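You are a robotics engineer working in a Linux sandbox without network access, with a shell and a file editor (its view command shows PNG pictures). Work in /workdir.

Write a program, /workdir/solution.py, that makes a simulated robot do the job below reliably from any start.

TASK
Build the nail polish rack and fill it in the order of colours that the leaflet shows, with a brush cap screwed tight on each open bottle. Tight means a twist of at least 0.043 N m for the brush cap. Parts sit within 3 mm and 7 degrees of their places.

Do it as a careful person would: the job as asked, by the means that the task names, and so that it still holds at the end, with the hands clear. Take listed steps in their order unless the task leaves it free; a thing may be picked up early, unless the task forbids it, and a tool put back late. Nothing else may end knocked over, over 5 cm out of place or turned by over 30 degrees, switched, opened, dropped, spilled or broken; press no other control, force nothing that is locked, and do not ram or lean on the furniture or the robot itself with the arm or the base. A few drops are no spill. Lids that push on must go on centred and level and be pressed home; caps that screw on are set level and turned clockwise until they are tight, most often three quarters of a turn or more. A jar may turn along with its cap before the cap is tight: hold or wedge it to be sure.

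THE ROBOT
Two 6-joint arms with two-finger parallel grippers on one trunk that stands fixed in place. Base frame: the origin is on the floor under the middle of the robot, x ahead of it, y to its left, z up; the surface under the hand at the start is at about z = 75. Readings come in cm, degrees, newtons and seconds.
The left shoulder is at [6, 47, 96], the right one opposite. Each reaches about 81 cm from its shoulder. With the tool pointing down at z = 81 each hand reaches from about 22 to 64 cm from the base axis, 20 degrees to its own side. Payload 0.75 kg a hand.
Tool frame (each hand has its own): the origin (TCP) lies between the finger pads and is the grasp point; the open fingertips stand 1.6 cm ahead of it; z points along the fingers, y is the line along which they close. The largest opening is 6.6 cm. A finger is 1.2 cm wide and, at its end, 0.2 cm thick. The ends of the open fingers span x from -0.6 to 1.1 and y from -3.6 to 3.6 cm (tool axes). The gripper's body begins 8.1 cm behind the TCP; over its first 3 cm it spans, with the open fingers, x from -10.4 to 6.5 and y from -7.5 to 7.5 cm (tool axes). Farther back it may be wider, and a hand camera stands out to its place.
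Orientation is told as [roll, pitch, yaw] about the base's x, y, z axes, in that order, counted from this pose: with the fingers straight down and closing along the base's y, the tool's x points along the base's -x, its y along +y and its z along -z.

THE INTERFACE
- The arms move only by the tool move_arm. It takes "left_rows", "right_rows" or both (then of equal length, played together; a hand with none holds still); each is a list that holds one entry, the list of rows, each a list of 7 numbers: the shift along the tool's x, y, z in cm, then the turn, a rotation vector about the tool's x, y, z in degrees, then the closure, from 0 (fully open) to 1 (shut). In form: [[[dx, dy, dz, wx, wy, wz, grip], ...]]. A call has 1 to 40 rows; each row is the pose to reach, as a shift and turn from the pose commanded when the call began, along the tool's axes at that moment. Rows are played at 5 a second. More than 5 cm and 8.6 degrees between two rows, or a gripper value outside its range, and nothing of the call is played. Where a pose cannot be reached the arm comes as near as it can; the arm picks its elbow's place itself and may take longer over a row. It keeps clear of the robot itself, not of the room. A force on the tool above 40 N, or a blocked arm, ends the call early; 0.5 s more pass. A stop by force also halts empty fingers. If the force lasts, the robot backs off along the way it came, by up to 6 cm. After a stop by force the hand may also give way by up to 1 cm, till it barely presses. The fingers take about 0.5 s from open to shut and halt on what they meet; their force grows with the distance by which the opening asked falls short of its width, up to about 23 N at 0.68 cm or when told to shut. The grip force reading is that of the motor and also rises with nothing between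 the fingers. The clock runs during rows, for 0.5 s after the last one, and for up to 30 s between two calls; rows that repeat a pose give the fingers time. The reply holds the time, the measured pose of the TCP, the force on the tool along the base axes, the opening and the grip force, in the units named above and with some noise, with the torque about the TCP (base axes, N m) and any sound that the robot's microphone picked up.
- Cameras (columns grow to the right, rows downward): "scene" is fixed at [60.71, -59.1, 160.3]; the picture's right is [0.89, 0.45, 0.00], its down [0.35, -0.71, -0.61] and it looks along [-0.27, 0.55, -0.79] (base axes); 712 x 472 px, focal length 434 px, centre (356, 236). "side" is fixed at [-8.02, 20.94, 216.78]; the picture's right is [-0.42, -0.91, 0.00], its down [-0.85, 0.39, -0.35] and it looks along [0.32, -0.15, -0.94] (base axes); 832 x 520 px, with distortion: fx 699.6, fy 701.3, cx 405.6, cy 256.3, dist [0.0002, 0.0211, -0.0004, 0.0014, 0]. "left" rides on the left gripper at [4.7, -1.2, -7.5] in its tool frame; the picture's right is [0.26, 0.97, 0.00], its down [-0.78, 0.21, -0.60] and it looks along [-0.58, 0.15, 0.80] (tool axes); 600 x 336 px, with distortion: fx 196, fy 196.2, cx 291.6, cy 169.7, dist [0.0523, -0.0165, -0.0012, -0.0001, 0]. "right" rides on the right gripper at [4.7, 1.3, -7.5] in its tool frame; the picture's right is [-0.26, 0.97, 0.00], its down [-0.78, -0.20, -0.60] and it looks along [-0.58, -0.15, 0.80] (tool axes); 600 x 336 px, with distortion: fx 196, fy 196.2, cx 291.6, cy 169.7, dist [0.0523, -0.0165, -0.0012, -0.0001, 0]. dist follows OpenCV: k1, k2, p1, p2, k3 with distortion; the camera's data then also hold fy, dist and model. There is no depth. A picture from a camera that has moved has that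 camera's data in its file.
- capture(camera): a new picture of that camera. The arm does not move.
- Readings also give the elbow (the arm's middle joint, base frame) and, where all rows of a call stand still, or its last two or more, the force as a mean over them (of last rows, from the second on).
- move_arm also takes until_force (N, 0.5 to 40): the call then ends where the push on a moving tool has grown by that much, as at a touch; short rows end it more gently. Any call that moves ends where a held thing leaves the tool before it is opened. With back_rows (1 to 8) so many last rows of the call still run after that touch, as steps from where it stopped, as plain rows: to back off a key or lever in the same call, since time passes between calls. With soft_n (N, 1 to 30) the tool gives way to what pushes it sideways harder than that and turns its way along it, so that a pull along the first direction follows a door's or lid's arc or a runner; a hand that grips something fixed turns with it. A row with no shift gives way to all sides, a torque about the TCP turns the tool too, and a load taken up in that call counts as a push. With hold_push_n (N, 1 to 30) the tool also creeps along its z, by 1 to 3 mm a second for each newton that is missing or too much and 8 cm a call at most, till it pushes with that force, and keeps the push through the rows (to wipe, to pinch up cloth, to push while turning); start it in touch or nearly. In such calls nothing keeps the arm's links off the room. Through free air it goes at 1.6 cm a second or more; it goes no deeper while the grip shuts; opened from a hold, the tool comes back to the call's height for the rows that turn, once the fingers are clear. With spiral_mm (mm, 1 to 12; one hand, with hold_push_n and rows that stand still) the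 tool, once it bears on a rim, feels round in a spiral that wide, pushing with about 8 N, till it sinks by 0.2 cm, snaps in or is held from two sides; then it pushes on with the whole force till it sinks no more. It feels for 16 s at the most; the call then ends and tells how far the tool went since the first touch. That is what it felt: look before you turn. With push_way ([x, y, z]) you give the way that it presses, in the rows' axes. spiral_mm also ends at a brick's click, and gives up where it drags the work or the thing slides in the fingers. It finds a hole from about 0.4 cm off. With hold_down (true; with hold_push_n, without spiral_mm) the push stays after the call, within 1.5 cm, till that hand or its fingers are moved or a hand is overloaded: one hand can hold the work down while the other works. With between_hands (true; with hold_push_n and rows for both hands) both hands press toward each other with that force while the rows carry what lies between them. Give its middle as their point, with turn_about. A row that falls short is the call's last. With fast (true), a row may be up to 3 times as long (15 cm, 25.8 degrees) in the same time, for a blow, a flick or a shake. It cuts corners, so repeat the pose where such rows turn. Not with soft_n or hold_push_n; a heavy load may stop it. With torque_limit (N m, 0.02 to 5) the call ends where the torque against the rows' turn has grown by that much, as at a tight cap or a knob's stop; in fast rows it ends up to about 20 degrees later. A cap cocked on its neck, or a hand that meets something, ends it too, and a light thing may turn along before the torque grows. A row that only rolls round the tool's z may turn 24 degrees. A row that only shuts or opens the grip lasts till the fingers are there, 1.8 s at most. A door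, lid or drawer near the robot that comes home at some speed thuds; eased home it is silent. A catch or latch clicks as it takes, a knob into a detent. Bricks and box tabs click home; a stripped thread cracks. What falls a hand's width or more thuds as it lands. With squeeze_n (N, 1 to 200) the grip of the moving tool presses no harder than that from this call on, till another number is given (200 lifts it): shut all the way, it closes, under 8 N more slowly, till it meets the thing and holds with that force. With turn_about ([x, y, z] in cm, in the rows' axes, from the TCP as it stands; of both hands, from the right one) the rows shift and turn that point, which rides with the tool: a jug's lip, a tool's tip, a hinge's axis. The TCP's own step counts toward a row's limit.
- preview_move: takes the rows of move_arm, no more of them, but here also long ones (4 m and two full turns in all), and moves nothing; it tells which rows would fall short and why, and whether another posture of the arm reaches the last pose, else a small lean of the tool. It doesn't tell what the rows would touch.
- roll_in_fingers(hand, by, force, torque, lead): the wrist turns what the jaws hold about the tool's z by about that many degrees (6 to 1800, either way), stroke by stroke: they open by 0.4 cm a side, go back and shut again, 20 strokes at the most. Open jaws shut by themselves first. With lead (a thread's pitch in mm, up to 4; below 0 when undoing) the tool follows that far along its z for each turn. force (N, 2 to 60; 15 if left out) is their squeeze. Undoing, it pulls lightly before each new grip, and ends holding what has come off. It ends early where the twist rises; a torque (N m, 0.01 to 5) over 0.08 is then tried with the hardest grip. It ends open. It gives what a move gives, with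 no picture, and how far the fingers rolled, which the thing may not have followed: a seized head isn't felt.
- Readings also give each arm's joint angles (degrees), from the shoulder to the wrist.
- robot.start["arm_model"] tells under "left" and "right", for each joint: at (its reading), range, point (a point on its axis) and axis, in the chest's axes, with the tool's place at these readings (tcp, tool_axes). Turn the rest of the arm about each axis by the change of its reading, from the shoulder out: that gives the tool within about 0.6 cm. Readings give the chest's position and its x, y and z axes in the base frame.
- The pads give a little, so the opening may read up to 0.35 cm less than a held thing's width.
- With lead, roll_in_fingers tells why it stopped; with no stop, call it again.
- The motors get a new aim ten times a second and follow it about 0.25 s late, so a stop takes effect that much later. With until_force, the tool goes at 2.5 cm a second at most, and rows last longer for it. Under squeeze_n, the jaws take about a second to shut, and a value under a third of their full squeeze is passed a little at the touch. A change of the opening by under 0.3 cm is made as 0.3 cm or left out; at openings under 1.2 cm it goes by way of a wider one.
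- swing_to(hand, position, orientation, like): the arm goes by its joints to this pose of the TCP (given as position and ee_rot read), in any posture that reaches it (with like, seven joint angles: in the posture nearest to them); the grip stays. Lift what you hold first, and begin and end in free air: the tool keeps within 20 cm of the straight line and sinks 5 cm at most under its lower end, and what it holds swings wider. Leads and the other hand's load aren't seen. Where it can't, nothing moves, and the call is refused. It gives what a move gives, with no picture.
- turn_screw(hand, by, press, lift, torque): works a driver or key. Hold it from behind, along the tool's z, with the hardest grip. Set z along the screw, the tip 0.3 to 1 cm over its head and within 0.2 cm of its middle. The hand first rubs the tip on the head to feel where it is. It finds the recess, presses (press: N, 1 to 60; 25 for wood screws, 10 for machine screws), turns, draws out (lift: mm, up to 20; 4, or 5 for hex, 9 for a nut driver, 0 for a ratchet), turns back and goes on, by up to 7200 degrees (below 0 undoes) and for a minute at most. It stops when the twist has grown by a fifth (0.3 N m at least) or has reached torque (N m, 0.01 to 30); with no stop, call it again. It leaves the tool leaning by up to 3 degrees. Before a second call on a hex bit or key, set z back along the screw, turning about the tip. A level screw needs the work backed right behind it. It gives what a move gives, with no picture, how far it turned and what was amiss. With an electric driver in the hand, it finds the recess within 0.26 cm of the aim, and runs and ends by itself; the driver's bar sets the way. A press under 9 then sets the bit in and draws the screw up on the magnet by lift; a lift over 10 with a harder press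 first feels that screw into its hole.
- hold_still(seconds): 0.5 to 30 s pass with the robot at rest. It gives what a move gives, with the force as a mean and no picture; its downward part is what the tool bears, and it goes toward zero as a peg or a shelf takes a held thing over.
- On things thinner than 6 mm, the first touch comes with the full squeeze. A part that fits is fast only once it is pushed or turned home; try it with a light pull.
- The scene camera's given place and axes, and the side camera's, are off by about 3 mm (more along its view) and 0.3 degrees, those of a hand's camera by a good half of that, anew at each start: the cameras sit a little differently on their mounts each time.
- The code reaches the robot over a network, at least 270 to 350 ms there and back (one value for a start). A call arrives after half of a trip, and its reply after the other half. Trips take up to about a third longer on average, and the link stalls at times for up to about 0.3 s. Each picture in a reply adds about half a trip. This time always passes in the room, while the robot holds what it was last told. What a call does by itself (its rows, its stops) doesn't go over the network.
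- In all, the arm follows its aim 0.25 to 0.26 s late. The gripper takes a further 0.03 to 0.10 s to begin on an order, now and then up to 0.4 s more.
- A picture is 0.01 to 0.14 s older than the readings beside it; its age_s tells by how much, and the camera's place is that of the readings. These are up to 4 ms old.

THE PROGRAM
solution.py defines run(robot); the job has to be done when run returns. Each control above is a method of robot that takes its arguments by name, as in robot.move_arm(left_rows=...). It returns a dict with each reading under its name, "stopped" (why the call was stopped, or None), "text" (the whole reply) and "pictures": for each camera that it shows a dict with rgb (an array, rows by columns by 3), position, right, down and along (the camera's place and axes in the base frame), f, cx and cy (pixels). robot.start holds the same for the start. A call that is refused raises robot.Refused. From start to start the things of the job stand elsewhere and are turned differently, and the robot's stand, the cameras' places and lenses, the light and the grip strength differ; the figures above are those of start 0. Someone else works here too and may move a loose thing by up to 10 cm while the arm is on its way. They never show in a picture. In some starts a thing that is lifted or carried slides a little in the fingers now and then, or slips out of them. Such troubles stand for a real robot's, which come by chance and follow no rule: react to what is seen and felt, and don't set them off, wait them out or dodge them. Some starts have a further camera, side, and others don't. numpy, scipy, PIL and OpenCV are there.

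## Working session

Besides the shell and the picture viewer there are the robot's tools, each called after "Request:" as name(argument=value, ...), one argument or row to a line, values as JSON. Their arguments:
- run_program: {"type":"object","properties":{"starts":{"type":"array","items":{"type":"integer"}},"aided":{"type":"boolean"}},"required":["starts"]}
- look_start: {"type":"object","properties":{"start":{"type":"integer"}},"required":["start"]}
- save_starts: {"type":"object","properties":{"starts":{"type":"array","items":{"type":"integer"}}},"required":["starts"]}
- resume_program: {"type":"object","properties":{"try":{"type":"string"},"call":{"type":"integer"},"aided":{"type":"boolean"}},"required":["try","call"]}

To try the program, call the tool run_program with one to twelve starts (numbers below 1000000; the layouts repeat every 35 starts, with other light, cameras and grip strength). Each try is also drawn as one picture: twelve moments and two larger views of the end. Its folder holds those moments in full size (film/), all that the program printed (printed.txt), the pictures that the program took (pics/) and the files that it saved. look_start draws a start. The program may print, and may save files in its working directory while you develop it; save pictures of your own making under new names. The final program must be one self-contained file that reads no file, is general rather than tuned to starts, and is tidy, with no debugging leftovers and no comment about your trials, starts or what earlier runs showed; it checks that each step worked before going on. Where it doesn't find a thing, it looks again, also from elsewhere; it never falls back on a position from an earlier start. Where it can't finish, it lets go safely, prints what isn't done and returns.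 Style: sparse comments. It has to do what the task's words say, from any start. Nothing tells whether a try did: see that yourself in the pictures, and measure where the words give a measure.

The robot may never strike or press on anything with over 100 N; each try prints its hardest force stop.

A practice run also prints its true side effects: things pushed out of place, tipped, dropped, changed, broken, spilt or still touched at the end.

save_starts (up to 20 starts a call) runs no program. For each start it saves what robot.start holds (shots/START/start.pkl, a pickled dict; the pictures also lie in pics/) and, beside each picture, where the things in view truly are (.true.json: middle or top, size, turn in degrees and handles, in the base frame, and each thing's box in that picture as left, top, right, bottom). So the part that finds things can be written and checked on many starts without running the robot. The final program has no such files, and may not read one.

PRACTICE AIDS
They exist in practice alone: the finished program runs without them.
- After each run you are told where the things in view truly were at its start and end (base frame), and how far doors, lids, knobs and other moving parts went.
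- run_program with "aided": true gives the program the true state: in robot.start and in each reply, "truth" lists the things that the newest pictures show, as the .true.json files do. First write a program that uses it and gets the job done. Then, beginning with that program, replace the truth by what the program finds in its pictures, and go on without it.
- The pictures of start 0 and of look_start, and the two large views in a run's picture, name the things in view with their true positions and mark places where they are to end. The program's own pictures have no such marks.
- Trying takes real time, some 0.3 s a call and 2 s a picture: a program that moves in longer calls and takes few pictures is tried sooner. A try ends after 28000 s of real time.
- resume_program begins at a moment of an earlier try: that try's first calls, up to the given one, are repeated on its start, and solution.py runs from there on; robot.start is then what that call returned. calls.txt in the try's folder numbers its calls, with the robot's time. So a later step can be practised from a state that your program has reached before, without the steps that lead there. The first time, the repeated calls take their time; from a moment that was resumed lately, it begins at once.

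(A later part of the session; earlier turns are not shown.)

Request:
run_program(
  starts=[87,200,202,203,204,205,211,213,201,206,208],
)

```text
start 87: the program ran to its end; ended at 2578 s after 1176 calls; force stops 0; side effects: none; picture: runs/056_start87/film.png
truly, at the start (base frame, cm): polish rack base middle [46.1, 4.2, 75.7], turned -95.0 degrees; stepped side middle [36.0, 24.6, 80.1], turned -90.0 degrees; stepped side middle [51.2, 24.7, 80.1], turned -90.0 degrees; pocket tier middle [30.6, 47.4, 76.4], turned 89.0 degrees; pocket tier middle [43.2, 46.8, 76.4], turned -73.0 degrees; pocket tier middle [58.8, 38.2, 76.4], turned 101.0 degrees; polish bottle middle [40.6, -18.1, 79.1], turned 78.0 degrees; polish bottle middle [30.8, -5.3, 76.3], turned -93.0 degrees; polish bottle middle [44.5, -10.9, 79.1], turned -77.0 degrees; polish bottle middle [27.4, -43.5, 76.3], turned -14.0 degrees; polish bottle middle [51.8, -28.7, 78.0], turned -70.0 degrees; polish bottle middle [42.8, -32.6, 79.1], turned 35.0 degrees; polish bottle middle [59.9, -29.6, 77.7], turned -138.0 degrees; polish bottle middle [47.1, -27.1, 78.0], turned -19.0 degrees; polish bottle middle [34.9, -37.1, 78.0], turned -139.0 degrees; brush cap middle [52.6, -12.0, 76.5], turned -164.0 degrees
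truly, at the end (base frame, cm): polish rack base middle [36.0, 4.5, 75.7], turned -15.0 degrees; stepped side middle [44.2, 3.5, 79.9], turned -15.0 degrees; stepped side middle [28.4, 7.7, 79.9], turned -15.0 degrees; pocket tier middle [35.1, 1.1, 78.5], turned 165.0 degrees; pocket tier middle [36.3, 5.6, 81.1], turned -15.0 degrees; pocket tier middle [37.6, 10.2, 83.7], turned 165.0 degrees; polish bottle middle [30.5, 2.4, 81.6], turned -105.0 degrees; polish bottle middle [35.0, 1.1, 81.6], turned 75.0 degrees; polish bottle middle [39.8, -0.1, 81.6], turned -105.0 degrees; polish bottle middle [31.7, 7.0, 84.2], turned 165.0 degrees; polish bottle middle [36.3, 5.6, 83.1], turned -16.0 degrees; polish bottle middle [40.9, 4.3, 84.2], turned -16.0 degrees; polish bottle middle [32.9, 11.4, 85.7], turned -109.0 degrees; polish bottle middle [37.6, 10.2, 85.7], turned 72.0 degrees; polish bottle middle [42.2, 8.9, 85.7], turned 161.0 degrees; brush cap middle [32.9, 11.4, 87.5], turned -167.0 degrees
The cap on the teal bottle holds 0.12 N m after 786 degrees.
Trouble: the purple bottle is not where it was.
Trouble: the cap is not where it was.
The cap on the purple bottle holds 0.06 N m after 749 degrees.
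Trouble: the cap is not where it was.
The cap on the pink bottle holds 0.11 N m after 756 degrees.
The cap on the brown bottle holds 0.09 N m after 745 degrees.
DONE []

start 200: the program ran to its end; ended at 2081 s after 1019 calls; force stops 0; side effects: none; picture: runs/056_start200/film.png
truly, at the start (base frame, cm): polish rack base middle [44.5, -3.8, 75.7], turned -98.0 degrees; stepped side middle [37.0, 15.9, 80.1], turned -90.0 degrees; stepped side middle [52.2, 16.0, 80.1], turned -90.0 degrees; pocket tier middle [36.9, 35.1, 76.4], turned 97.0 degrees; pocket tier middle [44.0, 31.0, 76.4], turned -90.0 degrees; pocket tier middle [60.7, 27.5, 76.3], turned 159.0 degrees; polish bottle middle [65.0, -37.2, 76.3], turned -84.0 degrees; polish bottle middle [54.4, -42.7, 79.1], turned -82.0 degrees; polish bottle middle [37.6, -31.8, 79.1], turned -61.0 degrees; polish bottle middle [52.3, -47.3, 79.1], turned -106.0 degrees; polish bottle middle [35.6, -18.7, 77.6], turned 30.0 degrees; polish bottle middle [43.9, -40.9, 79.1], turned -164.0 degrees; polish bottle middle [31.7, -29.9, 78.0], turned -169.0 degrees; polish bottle middle [31.8, -48.3, 78.0], turned 138.0 degrees; polish bottle middle [35.6, -40.2, 78.0], turned 4.0 degrees; brush cap middle [48.3, -19.0, 75.9], turned -45.0 degrees
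truly, at the end (base frame, cm): polish rack base middle [34.9, -0.1, 75.7], turned -178.0 degrees; stepped side middle [43.1, -1.0, 79.9], turned -178.0 degrees; stepped side middle [26.7, -1.6, 79.9], turned -178.0 degrees; pocket tier middle [34.9, -1.3, 81.1], turned 2.0 degrees; pocket tier middle [34.7, 3.4, 78.5], turned 2.0 degrees; pocket tier middle [35.1, -6.0, 83.7], turned -178.0 degrees; polish bottle middle [39.6, 3.5, 81.6], turned 2.0 degrees; polish bottle middle [34.8, 3.3, 81.6], turned -179.0 degrees; polish bottle middle [29.9, 3.3, 81.6], turned -178.0 degrees; polish bottle middle [39.6, -1.2, 84.2], turned 92.0 degrees; polish bottle middle [34.9, -1.3, 83.1], turned 178.0 degrees; polish bottle middle [30.2, -1.5, 84.2], turned 92.0 degrees; polish bottle middle [39.9, -5.8, 85.7], turned 88.0 degrees; polish bottle middle [35.1, -6.0, 85.7], turned -91.0 degrees; polish bottle middle [30.3, -6.1, 85.7], turned 89.0 degrees; brush cap middle [35.1, -6.0, 87.5], turned -120.0 degrees
The cap on the teal bottle holds 0.11 N m after 740 degrees.
The cap on the purple bottle holds 0.11 N m after 785 degrees.
The cap on the pink bottle holds 0.10 N m after 747 degrees.
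The cap on the brown bottle holds 0.10 N m after 768 degrees.
DONE []

start 202: the program ran to its end; ended at 1998 s after 971 calls; force stops 0; side effects: none; picture: runs/056_start202/film.png
truly, at the start (base frame, cm): polish rack base middle [47.3, 12.2, 75.7], turned -75.0 degrees; stepped side middle [38.3, 30.0, 80.1], turned -86.0 degrees; stepped side middle [53.4, 31.1, 80.1], turned -86.0 degrees; pocket tier middle [35.3, 44.9, 76.4], turned -86.0 degrees; pocket tier middle [44.3, 45.5, 76.4], turned -86.0 degrees; pocket tier middle [55.9, 43.1, 76.4], turned 86.0 degrees; polish bottle middle [46.4, -11.7, 79.1], turned -62.0 degrees; polish bottle middle [38.9, -5.8, 79.1], turned 109.0 degrees; polish bottle middle [33.5, -19.5, 79.1], turned -90.0 degrees; polish bottle middle [36.4, -33.2, 79.1], turned -129.0 degrees; polish bottle middle [43.6, -29.5, 78.0], turned -80.0 degrees; polish bottle middle [45.8, -20.6, 79.1], turned -144.0 degrees; polish bottle middle [51.4, -19.2, 78.0], turned -45.0 degrees; polish bottle middle [31.4, -6.2, 78.0], turned -3.0 degrees; polish bottle middle [26.4, -32.2, 76.3], turned -158.0 degrees; brush cap middle [59.5, -6.0, 76.5], turned 35.0 degrees
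truly, at the end (base frame, cm): polish rack base middle [35.5, 6.5, 75.7], turned -4.0 degrees; stepped side middle [27.4, 8.3, 79.9], turned -4.0 degrees; stepped side middle [43.7, 7.2, 79.9], turned -4.0 degrees; pocket tier middle [35.6, 7.7, 81.1], turned -4.0 degrees; pocket tier middle [35.9, 12.4, 83.7], turned -4.0 degrees; pocket tier middle [35.2, 3.0, 78.5], turned 176.0 degrees; polish bottle middle [30.4, 3.4, 81.6], turned 176.0 degrees; polish bottle middle [35.2, 3.0, 81.6], turned -4.0 degrees; polish bottle middle [39.9, 2.7, 81.6], turned -3.0 degrees; polish bottle middle [30.7, 8.1, 84.2], turned 176.0 degrees; polish bottle middle [35.6, 7.7, 83.1], turned -96.0 degrees; polish bottle middle [40.4, 7.4, 84.2], turned 174.0 degrees; polish bottle middle [31.1, 12.8, 85.7], turned -97.0 degrees; polish bottle middle [35.9, 12.4, 85.7], turned -8.0 degrees; polish bottle middle [40.7, 12.1, 85.7], turned -98.0 degrees; brush cap middle [40.7, 12.1, 87.5], turned -118.0 degrees
Trouble: the brown bottle is not between the fingers.
The cap on the teal bottle holds 0.15 N m after 742 degrees.
The cap on the purple bottle holds 0.14 N m after 748 degrees.
The cap on the pink bottle holds 0.18 N m after 737 degrees.
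The cap on the brown bottle holds 0.13 N m after 746 degrees.
DONE []

start 203: the program ran to its end; ended at 2064 s after 981 calls; force stops 0; side effects: none; picture: runs/056_start203/film.png
truly, at the start (base frame, cm): polish rack base middle [43.8, -5.3, 75.7], turned -92.0 degrees; stepped side middle [31.2, 11.8, 80.1], turned -90.0 degrees; stepped side middle [46.4, 11.9, 80.1], turned -90.0 degrees; pocket tier middle [29.8, 31.8, 76.4], turned -96.0 degrees; pocket tier middle [38.2, 26.8, 76.4], turned -90.0 degrees; pocket tier middle [56.4, 28.5, 76.3], turned 150.0 degrees; polish bottle middle [44.6, -44.0, 79.1], turned 107.0 degrees; polish bottle middle [33.4, -20.4, 76.3], turned -180.0 degrees; polish bottle middle [49.3, -45.5, 79.1], turned 27.0 degrees; polish bottle middle [48.3, -38.3, 79.1], turned 151.0 degrees; polish bottle middle [28.3, -34.6, 78.0], turned -19.0 degrees; polish bottle middle [29.7, -42.1, 79.1], turned 47.0 degrees; polish bottle middle [24.7, -50.6, 78.0], turned 8.0 degrees; polish bottle middle [31.0, -55.2, 77.7], turned 146.0 degrees; polish bottle middle [44.9, -27.0, 78.0], turned 118.0 degrees; brush cap middle [53.2, -30.3, 76.5], turned -135.0 degrees
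truly, at the end (base frame, cm): polish rack base middle [30.8, -4.3, 75.7], turned -85.0 degrees; stepped side middle [31.3, 3.9, 79.9], turned -85.0 degrees; stepped side middle [32.8, -12.4, 79.9], turned -85.0 degrees; pocket tier middle [36.7, -3.8, 83.7], turned 95.0 degrees; pocket tier middle [27.4, -4.7, 78.5], turned 95.0 degrees; pocket tier middle [32.0, -4.2, 81.1], turned 95.0 degrees; polish bottle middle [26.9, 0.0, 81.6], turned 95.0 degrees; polish bottle middle [27.4, -4.7, 81.6], turned 95.0 degrees; polish bottle middle [27.8, -9.4, 81.6], turned -173.0 degrees; polish bottle middle [31.7, 0.7, 84.2], turned -85.0 degrees; polish bottle middle [32.0, -4.2, 83.1], turned -89.0 degrees; polish bottle middle [32.4, -9.0, 84.2], turned -175.0 degrees; polish bottle middle [36.3, 0.9, 85.7], turned 1.0 degrees; polish bottle middle [36.7, -3.8, 85.7], turned 2.0 degrees; polish bottle middle [37.1, -8.6, 85.7], turned 2.0 degrees; brush cap middle [37.1, -8.6, 87.5], turned -33.0 degrees
Trouble: the base is not between the fingers.
The cap on the teal bottle holds 0.10 N m after 751 degrees.
The cap on the purple bottle holds 0.14 N m after 749 degrees.
The cap on the pink bottle holds 0.10 N m after 941 degrees.
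The cap on the brown bottle holds 0.15 N m after 747 degrees.
DONE []

start 204: the program ran to its end; ended at 2349 s after 1095 calls; force stops 0; side effects: none; picture: runs/056_start204/film.png
truly, at the start (base frame, cm): polish rack base middle [44.0, 4.4, 75.7], turned -88.0 degrees; stepped side middle [32.4, 19.8, 80.1], turned -87.0 degrees; stepped side middle [47.5, 20.6, 80.1], turned -87.0 degrees; pocket tier middle [31.2, 37.1, 76.4], turned 95.0 degrees; pocket tier middle [38.7, 35.2, 76.4], turned -87.0 degrees; pocket tier middle [52.7, 39.0, 76.4], turned -16.0 degrees; polish bottle middle [59.0, -44.7, 76.3], turned 63.0 degrees; polish bottle middle [36.6, -37.2, 79.1], turned -96.0 degrees; polish bottle middle [39.9, -16.3, 79.1], turned 72.0 degrees; polish bottle middle [35.1, -19.1, 79.1], turned -176.0 degrees; polish bottle middle [21.0, -31.8, 76.3], turned -108.0 degrees; polish bottle middle [30.4, -26.4, 79.1], turned 135.0 degrees; polish bottle middle [30.8, -41.5, 78.0], turned -54.0 degrees; polish bottle middle [30.3, -16.7, 78.0], turned -46.0 degrees; polish bottle middle [48.4, -41.1, 78.0], turned -78.0 degrees; brush cap middle [57.0, -16.3, 75.9], turned 18.0 degrees
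truly, at the end (base frame, cm): polish rack base middle [31.5, 3.1, 75.7], turned -100.0 degrees; stepped side middle [31.3, -5.2, 79.9], turned -100.0 degrees; stepped side middle [34.1, 11.0, 79.9], turned -100.0 degrees; pocket tier middle [28.0, 3.7, 78.5], turned 80.0 degrees; pocket tier middle [32.8, 2.8, 81.1], turned 80.0 degrees; pocket tier middle [37.4, 2.0, 83.7], turned -100.0 degrees; polish bottle middle [28.9, 8.4, 81.6], turned 169.0 degrees; polish bottle middle [28.0, 3.7, 81.6], turned -7.0 degrees; polish bottle middle [27.2, -1.1, 81.6], turned -98.0 degrees; polish bottle middle [33.6, 7.5, 84.2], turned -102.0 degrees; polish bottle middle [32.7, 2.9, 83.1], turned 80.0 degrees; polish bottle middle [31.9, -1.8, 84.2], turned 170.0 degrees; polish bottle middle [38.2, 6.8, 85.7], turned -103.0 degrees; polish bottle middle [37.4, 2.0, 85.7], turned -104.0 degrees; polish bottle middle [36.5, -2.7, 85.7], turned -13.0 degrees; brush cap middle [36.5, -2.7, 87.5], turned 2.0 degrees
Trouble: the base is not between the fingers.
Trouble: the tier cannot be made out in the fingers.
The cap on the teal bottle holds 0.12 N m after 750 degrees.
The cap on the purple bottle holds 0.11 N m after 988 degrees.
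The cap on the pink bottle holds 0.13 N m after 741 degrees.
The cap on the brown bottle holds 0.10 N m after 751 degrees.
DONE []

start 205: the program ran to its end; ended at 1927 s after 938 calls; force stops 0; side effects: none; picture: runs/056_start205/film.png
truly, at the start (base frame, cm): polish rack base middle [43.1, -2.8, 75.7], turned 2.0 degrees; stepped side middle [38.8, 15.9, 80.1], turned -91.0 degrees; stepped side middle [54.0, 15.8, 80.1], turned -91.0 degrees; pocket tier middle [36.5, 28.6, 76.4], turned -93.0 degrees; pocket tier middle [46.0, 30.8, 76.4], turned -91.0 degrees; pocket tier middle [57.9, 29.4, 76.4], turned 110.0 degrees; polish bottle middle [45.3, -27.9, 79.1], turned -169.0 degrees; polish bottle middle [31.8, -20.7, 79.1], turned -125.0 degrees; polish bottle middle [52.6, -40.6, 79.1], turned -178.0 degrees; polish bottle middle [30.9, -53.8, 76.3], turned -87.0 degrees; polish bottle middle [46.3, -48.4, 78.0], turned 94.0 degrees; polish bottle middle [39.9, -27.7, 79.1], turned 139.0 degrees; polish bottle middle [36.9, -49.9, 77.7], turned -46.0 degrees; polish bottle middle [51.1, -34.3, 78.0], turned 90.0 degrees; polish bottle middle [33.8, -32.6, 78.0], turned 35.0 degrees; brush cap middle [60.3, -19.4, 75.9], turned 32.0 degrees
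truly, at the end (base frame, cm): polish rack base middle [34.8, -0.7, 75.7], turned 2.0 degrees; stepped side middle [42.9, 0.8, 79.9], turned 2.0 degrees; stepped side middle [26.5, 0.2, 79.9], turned 2.0 degrees; pocket tier middle [34.5, 5.2, 83.7], turned -178.0 degrees; pocket tier middle [34.9, -4.2, 78.5], turned 3.0 degrees; pocket tier middle [34.7, 0.5, 81.1], turned -178.0 degrees; polish bottle middle [30.0, -4.5, 81.6], turned 2.0 degrees; polish bottle middle [34.9, -4.2, 81.6], turned 1.0 degrees; polish bottle middle [39.7, -3.9, 81.6], turned 3.0 degrees; polish bottle middle [29.8, 0.2, 84.2], turned -88.0 degrees; polish bottle middle [34.7, 0.5, 83.1], turned 89.0 degrees; polish bottle middle [39.5, 0.6, 84.2], turned -178.0 degrees; polish bottle middle [29.7, 5.0, 85.7], turned 89.0 degrees; polish bottle middle [34.5, 5.2, 85.7], turned 179.0 degrees; polish bottle middle [39.3, 5.4, 85.7], turned -1.0 degrees; brush cap middle [39.3, 5.4, 87.5], turned -90.0 degrees
The cap on the teal bottle holds 0.10 N m after 751 degrees.
The cap on the purple bottle holds 0.10 N m after 747 degrees.
The cap on the pink bottle holds 0.11 N m after 745 degrees.
The cap on the brown bottle holds 0.10 N m after 757 degrees.
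DONE []

start 211: the program ran to its end; ended at 2374 s after 1128 calls; force stops 0; side effects: none; picture: runs/056_start211/film.png
truly, at the start (base frame, cm): polish rack base middle [36.6, 0.1, 75.7], turned 94.0 degrees; stepped side middle [31.3, 21.0, 80.1], turned -94.0 degrees; stepped side middle [46.4, 19.8, 80.1], turned -94.0 degrees; pocket tier middle [30.5, 36.1, 76.4], turned -94.0 degrees; pocket tier middle [39.5, 35.4, 76.4], turned -94.0 degrees; pocket tier middle [53.6, 29.7, 76.4], turned -176.0 degrees; polish bottle middle [31.9, -34.2, 79.1], turned 1.0 degrees; polish bottle middle [45.1, -17.2, 79.1], turned -24.0 degrees; polish bottle middle [54.0, -30.1, 79.1], turned -131.0 degrees; polish bottle middle [25.3, -49.3, 76.3], turned -35.0 degrees; polish bottle middle [38.8, -12.9, 76.3], turned 160.0 degrees; polish bottle middle [31.8, -16.9, 79.1], turned 84.0 degrees; polish bottle middle [44.3, -26.5, 78.0], turned 163.0 degrees; polish bottle middle [43.8, -31.5, 78.0], turned 71.0 degrees; polish bottle middle [31.8, -24.7, 78.0], turned -117.0 degrees; brush cap middle [54.6, -18.5, 76.5], turned 104.0 degrees
truly, at the end (base frame, cm): polish rack base middle [32.2, 0.9, 75.7], turned 73.0 degrees; stepped side middle [33.5, 9.1, 79.9], turned 73.0 degrees; stepped side middle [28.6, -6.6, 79.9], turned 73.0 degrees; pocket tier middle [26.6, 2.6, 83.7], turned -107.0 degrees; pocket tier middle [35.5, -0.2, 78.5], turned 73.0 degrees; pocket tier middle [31.1, 1.2, 81.1], turned -107.0 degrees; polish bottle middle [34.1, -4.8, 81.6], turned 163.0 degrees; polish bottle middle [35.4, -0.2, 81.6], turned 74.0 degrees; polish bottle middle [37.0, 4.5, 81.6], turned -107.0 degrees; polish bottle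 middle [29.6, -3.4, 84.2], turned -107.0 degrees; polish bottle middle [31.1, 1.2, 83.1], turned -110.0 degrees; polish bottle middle [32.4, 5.8, 84.2], turned -107.0 degrees; polish bottle middle [25.1, -2.0, 85.7], turned -111.0 degrees; polish bottle middle [26.6, 2.6, 85.7], turned -111.0 degrees; polish bottle middle [28.0, 7.2, 85.7], turned -111.0 degrees; brush cap middle [26.6, 2.6, 87.5], turned -35.0 degrees
Trouble: the tier does not take the green bottle.
Trouble: the teal bottle shows no bare neck.
The cap on the teal bottle holds 0.14 N m after 748 degrees.
Trouble: the cap is not where it was.
The cap on the purple bottle holds 0.12 N m after 758 degrees.
The cap on the pink bottle holds 0.10 N m after 749 degrees.
The cap on the brown bottle holds 0.15 N m after 745 degrees.
DONE []

start 213: the program ran to its end; ended at 3733 s after 1551 calls; force stops 13, the hardest at 43 N; side effects: none; picture: runs/056_start213/film.png
truly, at the start (base frame, cm): polish rack base middle [45.5, -0.8, 75.7], turned -98.0 degrees; stepped side middle [36.3, 21.5, 80.1], turned -91.0 degrees; stepped side middle [51.5, 21.3, 80.1], turned -91.0 degrees; pocket tier middle [36.6, 37.0, 76.4], turned -94.0 degrees; pocket tier middle [43.6, 36.4, 76.4], turned -91.0 degrees; pocket tier middle [58.4, 36.9, 76.4], turned -21.0 degrees; polish bottle middle [35.0, -10.9, 76.3], turned 125.0 degrees; polish bottle middle [42.8, -21.3, 79.1], turned -7.0 degrees; polish bottle middle [33.1, -42.5, 79.1], turned -96.0 degrees; polish bottle middle [47.2, -34.6, 79.1], turned 31.0 degrees; polish bottle middle [71.7, -31.5, 77.4], turned 36.0 degrees; polish bottle middle [50.0, -25.1, 79.1], turned -157.0 degrees; polish bottle middle [53.7, -37.9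, 78.0], turned 150.0 degrees; polish bottle middle [43.7, -43.2, 78.0], turned 62.0 degrees; polish bottle middle [63.0, -30.5, 76.3], turned -157.0 degrees; brush cap middle [60.8, -21.3, 75.9], turned -42.0 degrees
truly, at the end (base frame, cm): polish rack base middle [36.6, -1.8, 75.7], turned -5.0 degrees; stepped side middle [44.9, -1.5, 79.9], turned -5.0 degrees; stepped side middle [28.6, 0.0, 80.5], turned -6.0 degrees; pocket tier middle [36.3, -5.4, 79.1], turned -5.0 degrees; pocket tier middle [37.3, 4.1, 83.9], turned -6.0 degrees; pocket tier middle [36.8, -0.7, 81.5], turned 175.0 degrees; polish bottle middle [31.7, -4.7, 82.5], turned -95.0 degrees; polish bottle middle [36.6, -5.1, 82.2], turned -5.0 degrees; polish bottle middle [41.4, -5.5, 82.0], turned -5.0 degrees; polish bottle middle [41.9, 42.4, 79.1], turned 99.0 degrees; polish bottle middle [36.4, 30.7, 78.0], turned -178.0 degrees; polish bottle middle [41.8, -1.1, 84.4], turned 175.0 degrees; polish bottle middle [32.4, 4.1, 85.9], turned 84.0 degrees; polish bottle middle [37.3, 4.4, 85.9], turned 83.0 degrees; polish bottle middle [63.0, -30.5, 76.3], turned -157.0 degrees; brush cap middle [60.8, -21.3, 75.9], turned -42.0 degrees
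Trouble: the brown bottle is missing.
Trouble: the teal bottle is not where it was.
Trouble: the brown bottle is missing.
Trouble: the brown bottle cannot be taken.
Trouble: the brown bottle is not between the fingers.
Trouble: the teal bottle shows no bare neck.
Trouble: the tier does not take the teal bottle.
Trouble: a pose is out of reach.
Trouble: the brown bottle has slipped out of the fingers.
Trouble: the tier cannot be taken.
Trouble: the tier cannot be taken.
Trouble: the tier cannot be taken.
FAIL too long

start 201: the program ran to its end; ended at 2290 s after 1097 calls; force stops 0; side effects: none; picture: runs/056_start201/film.png
truly, at the start (base frame, cm): polish rack base middle [47.9, -9.2, 75.7], turned -101.0 degrees; stepped side middle [41.4, 9.7, 80.1], turned -89.0 degrees; stepped side middle [56.6, 10.1, 80.1], turned -89.0 degrees; pocket tier middle [39.1, 24.6, 76.4], turned -89.0 degrees; pocket tier middle [50.3, 25.0, 76.4], turned 83.0 degrees; pocket tier middle [65.6, 26.5, 76.3], turned 51.0 degrees; polish bottle middle [54.9, -35.1, 79.1], turned 1.0 degrees; polish bottle middle [42.2, -21.6, 76.8], turned -98.0 degrees; polish bottle middle [49.9, -35.4, 79.1], turned 94.0 degrees; polish bottle middle [46.6, -52.6, 79.1], turned 29.0 degrees; polish bottle middle [50.6, -40.5, 78.0], turned -168.0 degrees; polish bottle middle [45.4, -21.3, 77.5], turned -143.0 degrees; polish bottle middle [39.3, -44.4, 78.0], turned -171.0 degrees; polish bottle middle [63.2, -40.8, 78.0], turned -100.0 degrees; polish bottle middle [58.2, -49.8, 78.0], turned 109.0 degrees; brush cap middle [64.7, -15.1, 75.9], turned -31.0 degrees
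truly, at the end (base frame, cm): polish rack base middle [38.2, -11.2, 75.7], turned -92.0 degrees; stepped side middle [39.1, -19.5, 79.9], turned -92.0 degrees; stepped side middle [39.7, -3.1, 79.9], turned -92.0 degrees; pocket tier middle [39.4, -11.2, 81.1], turned -93.0 degrees; pocket tier middle [34.6, -11.1, 78.5], turned 88.0 degrees; pocket tier middle [44.1, -11.4, 83.7], turned 87.0 degrees; polish bottle middle [34.9, -6.2, 81.6], turned -2.0 degrees; polish bottle middle [34.6, -11.1, 81.6], turned 177.0 degrees; polish bottle middle [34.4, -15.9, 81.6], turned 177.0 degrees; polish bottle middle [39.6, -6.4, 84.2], turned -92.0 degrees; polish bottle middle [39.4, -11.2, 83.1], turned -96.0 degrees; polish bottle middle [39.2, -16.0, 84.2], turned -92.0 degrees; polish bottle middle [44.3, -6.6, 85.7], turned 175.0 degrees; polish bottle middle [44.1, -11.4, 85.7], turned -95.0 degrees; polish bottle middle [43.9, -16.2, 85.7], turned 174.0 degrees; brush cap middle [43.9, -16.2, 87.5], turned -35.0 degrees
The cap on the teal bottle holds 0.13 N m after 748 degrees.
The cap on the purple bottle holds 0.11 N m after 757 degrees.
The cap on the pink bottle holds 0.11 N m after 749 degrees.
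Trouble: the cap is not where it was.
Trouble: the cap is not between the fingers.
The cap on the brown bottle holds 0.15 N m after 748 degrees.
DONE []

start 206: the program ran to its end; ended at 2299 s after 1075 calls; force stops 0; side effects: none; picture: runs/056_start206/film.png
truly, at the start (base frame, cm): polish rack base middle [45.1, -2.4, 75.7], turned -84.0 degrees; stepped side middle [33.3, 14.6, 80.1], turned -90.0 degrees; stepped side middle [48.5, 14.7, 80.1], turned -90.0 degrees; pocket tier middle [31.3, 29.6, 76.4], turned -90.0 degrees; pocket tier middle [40.3, 29.6, 76.4], turned -90.0 degrees; pocket tier middle [57.4, 32.7, 76.3], turned -145.0 degrees; polish bottle middle [59.4, -36.9, 76.3], turned -76.0 degrees; polish bottle middle [43.9, -41.5, 79.1], turned 18.0 degrees; polish bottle middle [34.8, -28.0, 79.1], turned -119.0 degrees; polish bottle middle [36.6, -47.5, 79.1], turned -47.0 degrees; polish bottle middle [43.0, -22.0, 78.0], turned -114.0 degrees; polish bottle middle [26.9, -28.7, 79.1], turned 21.0 degrees; polish bottle middle [21.5, -33.2, 76.3], turned -36.0 degrees; polish bottle middle [27.0, -17.0, 76.3], turned -164.0 degrees; polish bottle middle [49.3, -35.0, 78.0], turned 75.0 degrees; brush cap middle [51.3, -18.0, 75.9], turned 72.0 degrees
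truly, at the end (base frame, cm): polish rack base middle [31.3, -1.4, 75.7], turned -106.0 degrees; stepped side middle [30.2, -9.6, 79.9], turned -106.0 degrees; stepped side middle [34.7, 6.2, 79.9], turned -106.0 degrees; pocket tier middle [27.9, -0.4, 78.5], turned 74.0 degrees; pocket tier middle [32.4, -1.7, 81.1], turned 74.0 degrees; pocket tier middle [37.0, -2.9, 83.7], turned 74.0 degrees; polish bottle middle [29.2, 4.3, 81.6], turned 75.0 degrees; polish bottle middle [27.9, -0.5, 81.6], turned 165.0 degrees; polish bottle middle [26.7, -5.1, 81.6], turned 164.0 degrees; polish bottle middle [33.7, 2.9, 84.2], turned 164.0 degrees; polish bottle middle [32.4, -1.7, 83.1], turned -19.0 degrees; polish bottle middle [31.1, -6.3, 84.2], turned -107.0 degrees; polish bottle middle [38.3, 1.8, 85.7], turned -19.0 degrees; polish bottle middle [37.0, -2.9, 85.7], turned 71.0 degrees; polish bottle middle [35.7, -7.5, 85.7], turned 71.0 degrees; brush cap middle [37.0, -2.9, 87.5], turned -152.0 degrees
Trouble: the tier has slipped out of the fingers.
The cap on the teal bottle holds 0.18 N m after 746 degrees.
The cap on the purple bottle holds 0.10 N m after 751 degrees.
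The cap on the pink bottle holds 0.11 N m after 750 degrees.
The cap on the brown bottle holds 0.15 N m after 748 degrees.
DONE []

start 208: the program ran to its end; ended at 2256 s after 1082 calls; force stops 0; side effects: none; picture: runs/056_start208/film.png
truly, at the start (base frame, cm): polish rack base middle [38.2, 11.6, 75.7], turned -93.0 degrees; stepped side middle [31.9, 29.5, 80.1], turned -90.0 degrees; stepped side middle [47.1, 29.5, 80.1], turned -90.0 degrees; pocket tier middle [30.0, 44.5, 76.4], turned -90.0 degrees; pocket tier middle [39.0, 44.5, 76.4], turned -90.0 degrees; pocket tier middle [57.4, 38.0, 76.3], turned 0.0 degrees; polish bottle middle [43.9, -32.7, 79.1], turned 56.0 degrees; polish bottle middle [27.0, -11.9, 79.1], turned -86.0 degrees; polish bottle middle [41.1, -8.8, 79.1], turned -97.0 degrees; polish bottle middle [36.4, -1.4, 76.8], turned -30.0 degrees; polish bottle middle [31.9, -12.6, 78.0], turned -46.0 degrees; polish bottle middle [32.8, -40.8, 76.6], turned 2.0 degrees; polish bottle middle [35.3, -27.3, 78.0], turned 125.0 degrees; polish bottle middle [24.8, -2.9, 76.3], turned -160.0 degrees; polish bottle middle [40.9, -23.6, 78.0], turned -173.0 degrees; brush cap middle [49.6, 1.0, 75.9], turned -144.0 degrees
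truly, at the end (base frame, cm): polish rack base middle [32.8, 8.6, 75.7], turned -112.0 degrees; stepped side middle [36.9, 15.7, 79.9], turned -112.0 degrees; stepped side middle [30.9, 0.5, 79.9], turned -112.0 degrees; pocket tier middle [33.9, 8.1, 81.1], turned 68.0 degrees; pocket tier middle [29.5, 9.8, 78.5], turned -112.0 degrees; pocket tier middle [38.3, 6.3, 83.7], turned 68.0 degrees; polish bottle middle [31.2, 14.3, 81.6], turned 157.0 degrees; polish bottle middle [29.5, 9.8, 81.6], turned 68.0 degrees; polish bottle middle [27.7, 5.3, 81.6], turned 158.0 degrees; polish bottle middle [35.7, 12.6, 84.2], turned -24.0 degrees; polish bottle middle [33.9, 8.1, 83.1], turned 65.0 degrees; polish bottle middle [32.0, 3.6, 84.2], turned -112.0 degrees; polish bottle middle [40.1, 10.8, 85.7], turned -115.0 degrees; polish bottle middle [38.3, 6.3, 85.7], turned 156.0 degrees; polish bottle middle [36.5, 1.9, 85.7], turned 155.0 degrees; brush cap middle [33.9, 8.1, 84.9], turned 32.0 degrees
Trouble: the teal bottle is not where it was.
The cap on the teal bottle holds 0.08 N m after 750 degrees.
The cap on the purple bottle holds 0.09 N m after 765 degrees.
The cap on the pink bottle holds 0.10 N m after 743 degrees.
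The cap on the brown bottle holds 0.13 N m after 757 degrees.
DONE []
```

```bash
cd /workdir; ls; wc -l parts/*
```

```text
build.py
dev.py
final_0130.py
final_0220.py
lc
lg
lib.py
lst.py
mont.py
old
ov.py
parts
parts_040
parts_041
parts_048
parts_049
parts_052
parts_053
parts_054
pics
plot.py
py
resume.txt
runs
shots
solution.py
src
start0
sub.py
t.py
v
   191 parts/a_math.py
   177 parts/b_shapes.py
    58 parts/c_gripper.py
   176 parts/d_filter.py
    63 parts/d_palette.py
   266 parts/e_vision.py
   261 parts/f_arm.py
   290 parts/g_world.py
    70 parts/h_find.py
   210 parts/h_small.py
    60 parts/h_space.py
   302 parts/i_plan.py
   277 parts/j_handle.py
   266 parts/k_survey.py
    92 parts/l_site.py
   124 parts/m_screw.py
   275 parts/n_job.py
  3158 total
```

```bash
cd /workdir; ./lg 056_start213 '^(find|TROUBLE|LEG|END|==|missed|rough)|stopped' | head -150
```

```text
find tier True [58.3 36.81 76.49] .05
find tier True [43.51 36.28 76.43] .19
find tier True [36.52 36.87 76.42] .14
find side True [36.25 21.33 80.09] .07
find side True [51.48 21.12 80.06] .17
find red bottle True [36.85 -14.11 76.19] 90.60
find orange bottle True [42.78 -21.57 75.34] .17
find yellow bottle True [33.11 -42.76 75.45] .13
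find green bottle True [47.25 -34.84 75.57] .42
find teal bottle True [71.87 -31.64 74.83] 1.22
find blue bottle True [50.05 -25.47 75.29] .34
find purple bottle True [53.73 -38.21 75.54] .81
find pink bottle True [43.78 -43.49 75.49] .78
find brown bottle False [. . -100.] .00
find brown bottle False [. . -100.] .00
find brown bottle False [. . -100.] .00
find brown bottle False [. . -100.] .00
find brown bottle False [. . -100.] .00
find brown bottle False [. . -100.] .00
find cap True [39.9 -33.85 76.46] 93.32
find cap True [60.57 -21.93 75.72] 91.75
find cap True [47.65 -38.85 76.48] 91.96
== ck 147 surveyed t=338 cpu=36
LEG red bottle right .30 3.80 False w 2.70 tilts 7.39 7.50 [.24 3.9 .53 3.9 ] [35.88 -12.58 76.18] 90.54
END red bottle [.24 .25 -.16] 1.83 
== ck 170 carried red bottle t=394 cpu=37
== ck 190 dragged t=440 cpu=38
LEG side left .23 .23 True w .60 tilts 15.05 15.00 [.6 2.4 .6 1.8] [36.25 21.33 76.2 ] .06
END side [-.01 -.01 .02] .40 
== ck 223 carried side t=505 cpu=39
LEG side left .00 .00 True w .60 tilts .17 .02 [.6 2.4 .6 1.8] [51.49 21.16 76.2 ] .17
END side [. .08 .01] .49 
== ck 251 carried side t=565 cpu=41
LEG tier left .10 .10 True w 4.20 tilts 7.44 7.48 [.33 5.4 .6 5.4 ] [36.53 36.84 76.44] .09
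END tier [-.09 .1 -.02] .27 
== ck 283 carried tier t=633 cpu=42
LEG tier left .00 .00 True w 4.20 tilts .16 .04 [.4 6. .6 5.4] [58.34 36.79 76.45] .16
END tier [-.1 .15 -.02] .28 
== ck 311 carried tier t=693 cpu=44
LEG tier left .00 .00 True w 4.20 tilts .17 .03 [.39 6. .6 5.4 ] [43.52 36.26 76.45] .17
END tier [.06 -.06 . ] .34 
== ck 343 carried tier t=756 cpu=45
TROUBLE the brown bottle is missing 343
== ck 343 trouble t=756 cpu=45
find brown bottle False [. . -100.] .00
find brown bottle False [. . -100.] .00
find brown bottle False [. . -100.] .00
find brown bottle False [. . -100.] .00
find brown bottle False [. . -100.] .00
find cap False [. . -100.] .00
find cap True [63.94 -24.4 75.89] 91.68
TROUBLE the brown bottle is missing 452
== ck 452 trouble t=1031 cpu=73
find brown bottle False [. . -100.] .00
find brown bottle False [. . -100.] .00
find brown bottle False [. . -100.] .00
find brown bottle False [. . -100.] .00
find brown bottle False [. . -100.] .00
TROUBLE the brown bottle is missing 533
== ck 533 trouble t=1232 cpu=97
find brown bottle False [. . -100.] .00
find brown bottle False [. . -100.] .00
find brown bottle False [. . -100.] .00
find brown bottle False [. . -100.] .00
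find brown bottle False [. . -100.] .00
LEG pink bottle right .58 .58 True w 2.70 tilts 22.09 22.69 [.6 4.5 .43 3.9 ] [43.75 -43.46 77.29] .82
END pink bottle [-.09 -.08 -.17] .94 
== ck 646 carried pink bottle t=1504 cpu=122
LEG purple bottle right .37 .37 True w 2.70 tilts 14.40 15.18 [.57 4.5 .35 3.4 ] [53.72 -38.18 77.37] .81
END purple bottle [-.05 -.01 -.1 ] 1.03 
== ck 670 carried purple bottle t=1550 cpu=122
LEG teal bottle right 1.77 1.77 True w 2.70 tilts 38.29 37.60 [.6 4.5 .41 3.9 ] [71.85 -31.65 76.67] 1.27
TROUBLE the teal bottle is not where it was 673
== ck 673 trouble t=1561 cpu=123
find teal bottle True [72.7 -24.36 74.89] .75
LEG teal bottle right 2.83 2.83 True w 2.70 tilts 45.75 45.10 [.38 4.5 .39 3.9 ] [72.69 -24.37 76.67] .75
END teal bottle [.01 .06 -.05] 1.00 
== ck 710 carried teal bottle t=1630 cpu=125
LEG blue bottle right .31 .31 True w 2.70 tilts 14.72 15.11 [.6 4.5 .4 3.9] [50.05 -25.46 77.1 ] .34
END blue bottle [-.07 -.09 -.11] .49 
== ck 735 carried blue bottle t=1671 cpu=126
LEG green bottle right .15 .15 True w 2.70 tilts 7.20 7.62 [.6 4.5 .4 3.9] [47.24 -34.83 77.36] .37
END green bottle [-.02 -.05 -.18] 1.35 
== ck 759 carried green bottle t=1711 cpu=127
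LEG yellow bottle right .10 .10 True w 2.70 tilts .06 .15 [.6 4.5 .57 3.9 ] [33.09 -42.76 77.23] .06
END yellow bottle [.24 .1 -.12] .59 
== ck 784 carried yellow bottle t=1758 cpu=128
LEG orange bottle right .80 .80 True w 1.70 tilts .12 .12 [.6 3.5 .6 2.9] [42.78 -21.56 77.14] .12
END orange bottle [.09 -.01 -.12] .66 
== ck 808 carried orange bottle t=1800 cpu=129
LEG red bottle right 2.39 2.39 True w 2.70 tilts 38.97 52.60 [.43 4.5 .4 3.9 ] [32.51 -25.62 76.79] 91.46
END red bottle [.04 .09 -. ] 1.89 
== ck 836 carried red bottle t=1850 cpu=130
TROUBLE the brown bottle is missing 841
== ck 841 trouble t=1868 cpu=132
find brown bottle False [. . -100.] .00
find brown bottle False [. . -100.] .00
find brown bottle False [. . -100.] .00
find brown bottle False [. . -100.] .00
find brown bottle True [32. 6.21 77.27] 29.38
TROUBLE the brown bottle cannot be taken 925
== ck 925 trouble t=2076 cpu=179
find brown bottle True [31.17 8.86 79.82] 118.97
TROUBLE the brown bottle cannot be taken 939
== ck 939 trouble t=2140 cpu=198
find brown bottle False [. . -100.] .00
find brown bottle False [. . -100.] .00
find brown bottle False [. . -100.] .00
find brown bottle False [. . -100.] .00
find brown bottle False [. . -100.] .00
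TROUBLE the brown bottle is missing 1022
== ck 1022 trouble t=2354 cpu=208
find brown bottle False [. . -100.] .00
find brown bottle False [. . -100.] .00
find brown bottle False [. . -100.] .00
find brown bottle False [. . -100.] .00
find brown bottle False [. . -100.] .00
TROUBLE the brown bottle is missing 1104
== ck 1104 trouble t=2551 cpu=217
find brown bottle True [22.57 11.94 76.31] 84.90
LEG brown bottle left 4.36 4.36 True w 1.70 tilts 26.60 59.96 [.21 3.5 .6 2.9 ] [22.58 13.71 76.46] 84.90
missed [-.04 .01 -.03 .16 -.23 -.27] 1.70 .00
TROUBLE the brown bottle is not between the fingers 1125
== ck 1125 trouble t=2610 cpu=220
find brown bottle False [. . -100.] .00
find brown bottle False [. . -100.] .00
find brown bottle True [29.94 6.99 78.62] 106.83
LEG cap right 4.12 4.12 True w 1.70 tilts 48.36 45.25 [.28 2.9 .39 2.9 ] [41.59 -33.75 76.38] 93.36
TROUBLE the teal bottle shows no bare neck 1187
== ck 1187 trouble t=2764 cpu=237
find teal bottle True [36.23 .77 81.17] 3.41
LEG teal bottle left 2.54 2.54 True w 1.20 tilts 3.41 .07 [.6 3. .6 2.4] [36.33 .76 82.95] 3.41
TROUBLE the tier does not take the teal bottle 1285
== ck 1285 trouble t=2969 cpu=245
LEG brown bottle left 14.43 14.43 ROUGH False w 4.90 tilts 24.00 33.37 [-.25 6.1 -.29 6.1 ] [29.81 5.29 78.11] 106.77
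 #1307 stopped: stopped in row 5 (left hand): the force on the tool passed its limit at 42 N (the readings are from after the stop); the commanded pos
 #1308 stopped: stopped in row 6 (left hand): the force on the tool passed its limit at 41 N (the readings are from after the stop); the commanded pos
 #1310 stopped: stopped in row 8 (left hand): the force on the tool passed its limit at 40 N (the readings are from after the stop); the commanded pos
 #1311 stopped: stopped in row 9 (left hand): the force on the tool passed its limit at 40 N (the readings are from after the stop); the commanded pos
 #1312 stopped: stopped in row 10 (left hand): the force on the tool passed its limit at 40 N (the readings are from after the stop); the commanded po
 #1313 stopped: stopped in row 9 (left hand): the force on the tool passed its limit at 40 N (the readings are from after the stop); the commanded pos
rough 4.90 6.13
TROUBLE a pose is out of reach 1315
== ck 1315 trouble t=3076 cpu=271
TROUBLE the brown bottle has slipped out of the fingers 1316
== ck 1316 trouble t=3079 cpu=271
find brown bottle False [. . -100.] .00
find brown bottle False [. . -100.] .00
find brown bottle False [. . -100.] .00
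find brown bottle False [. . -100.] .00
```

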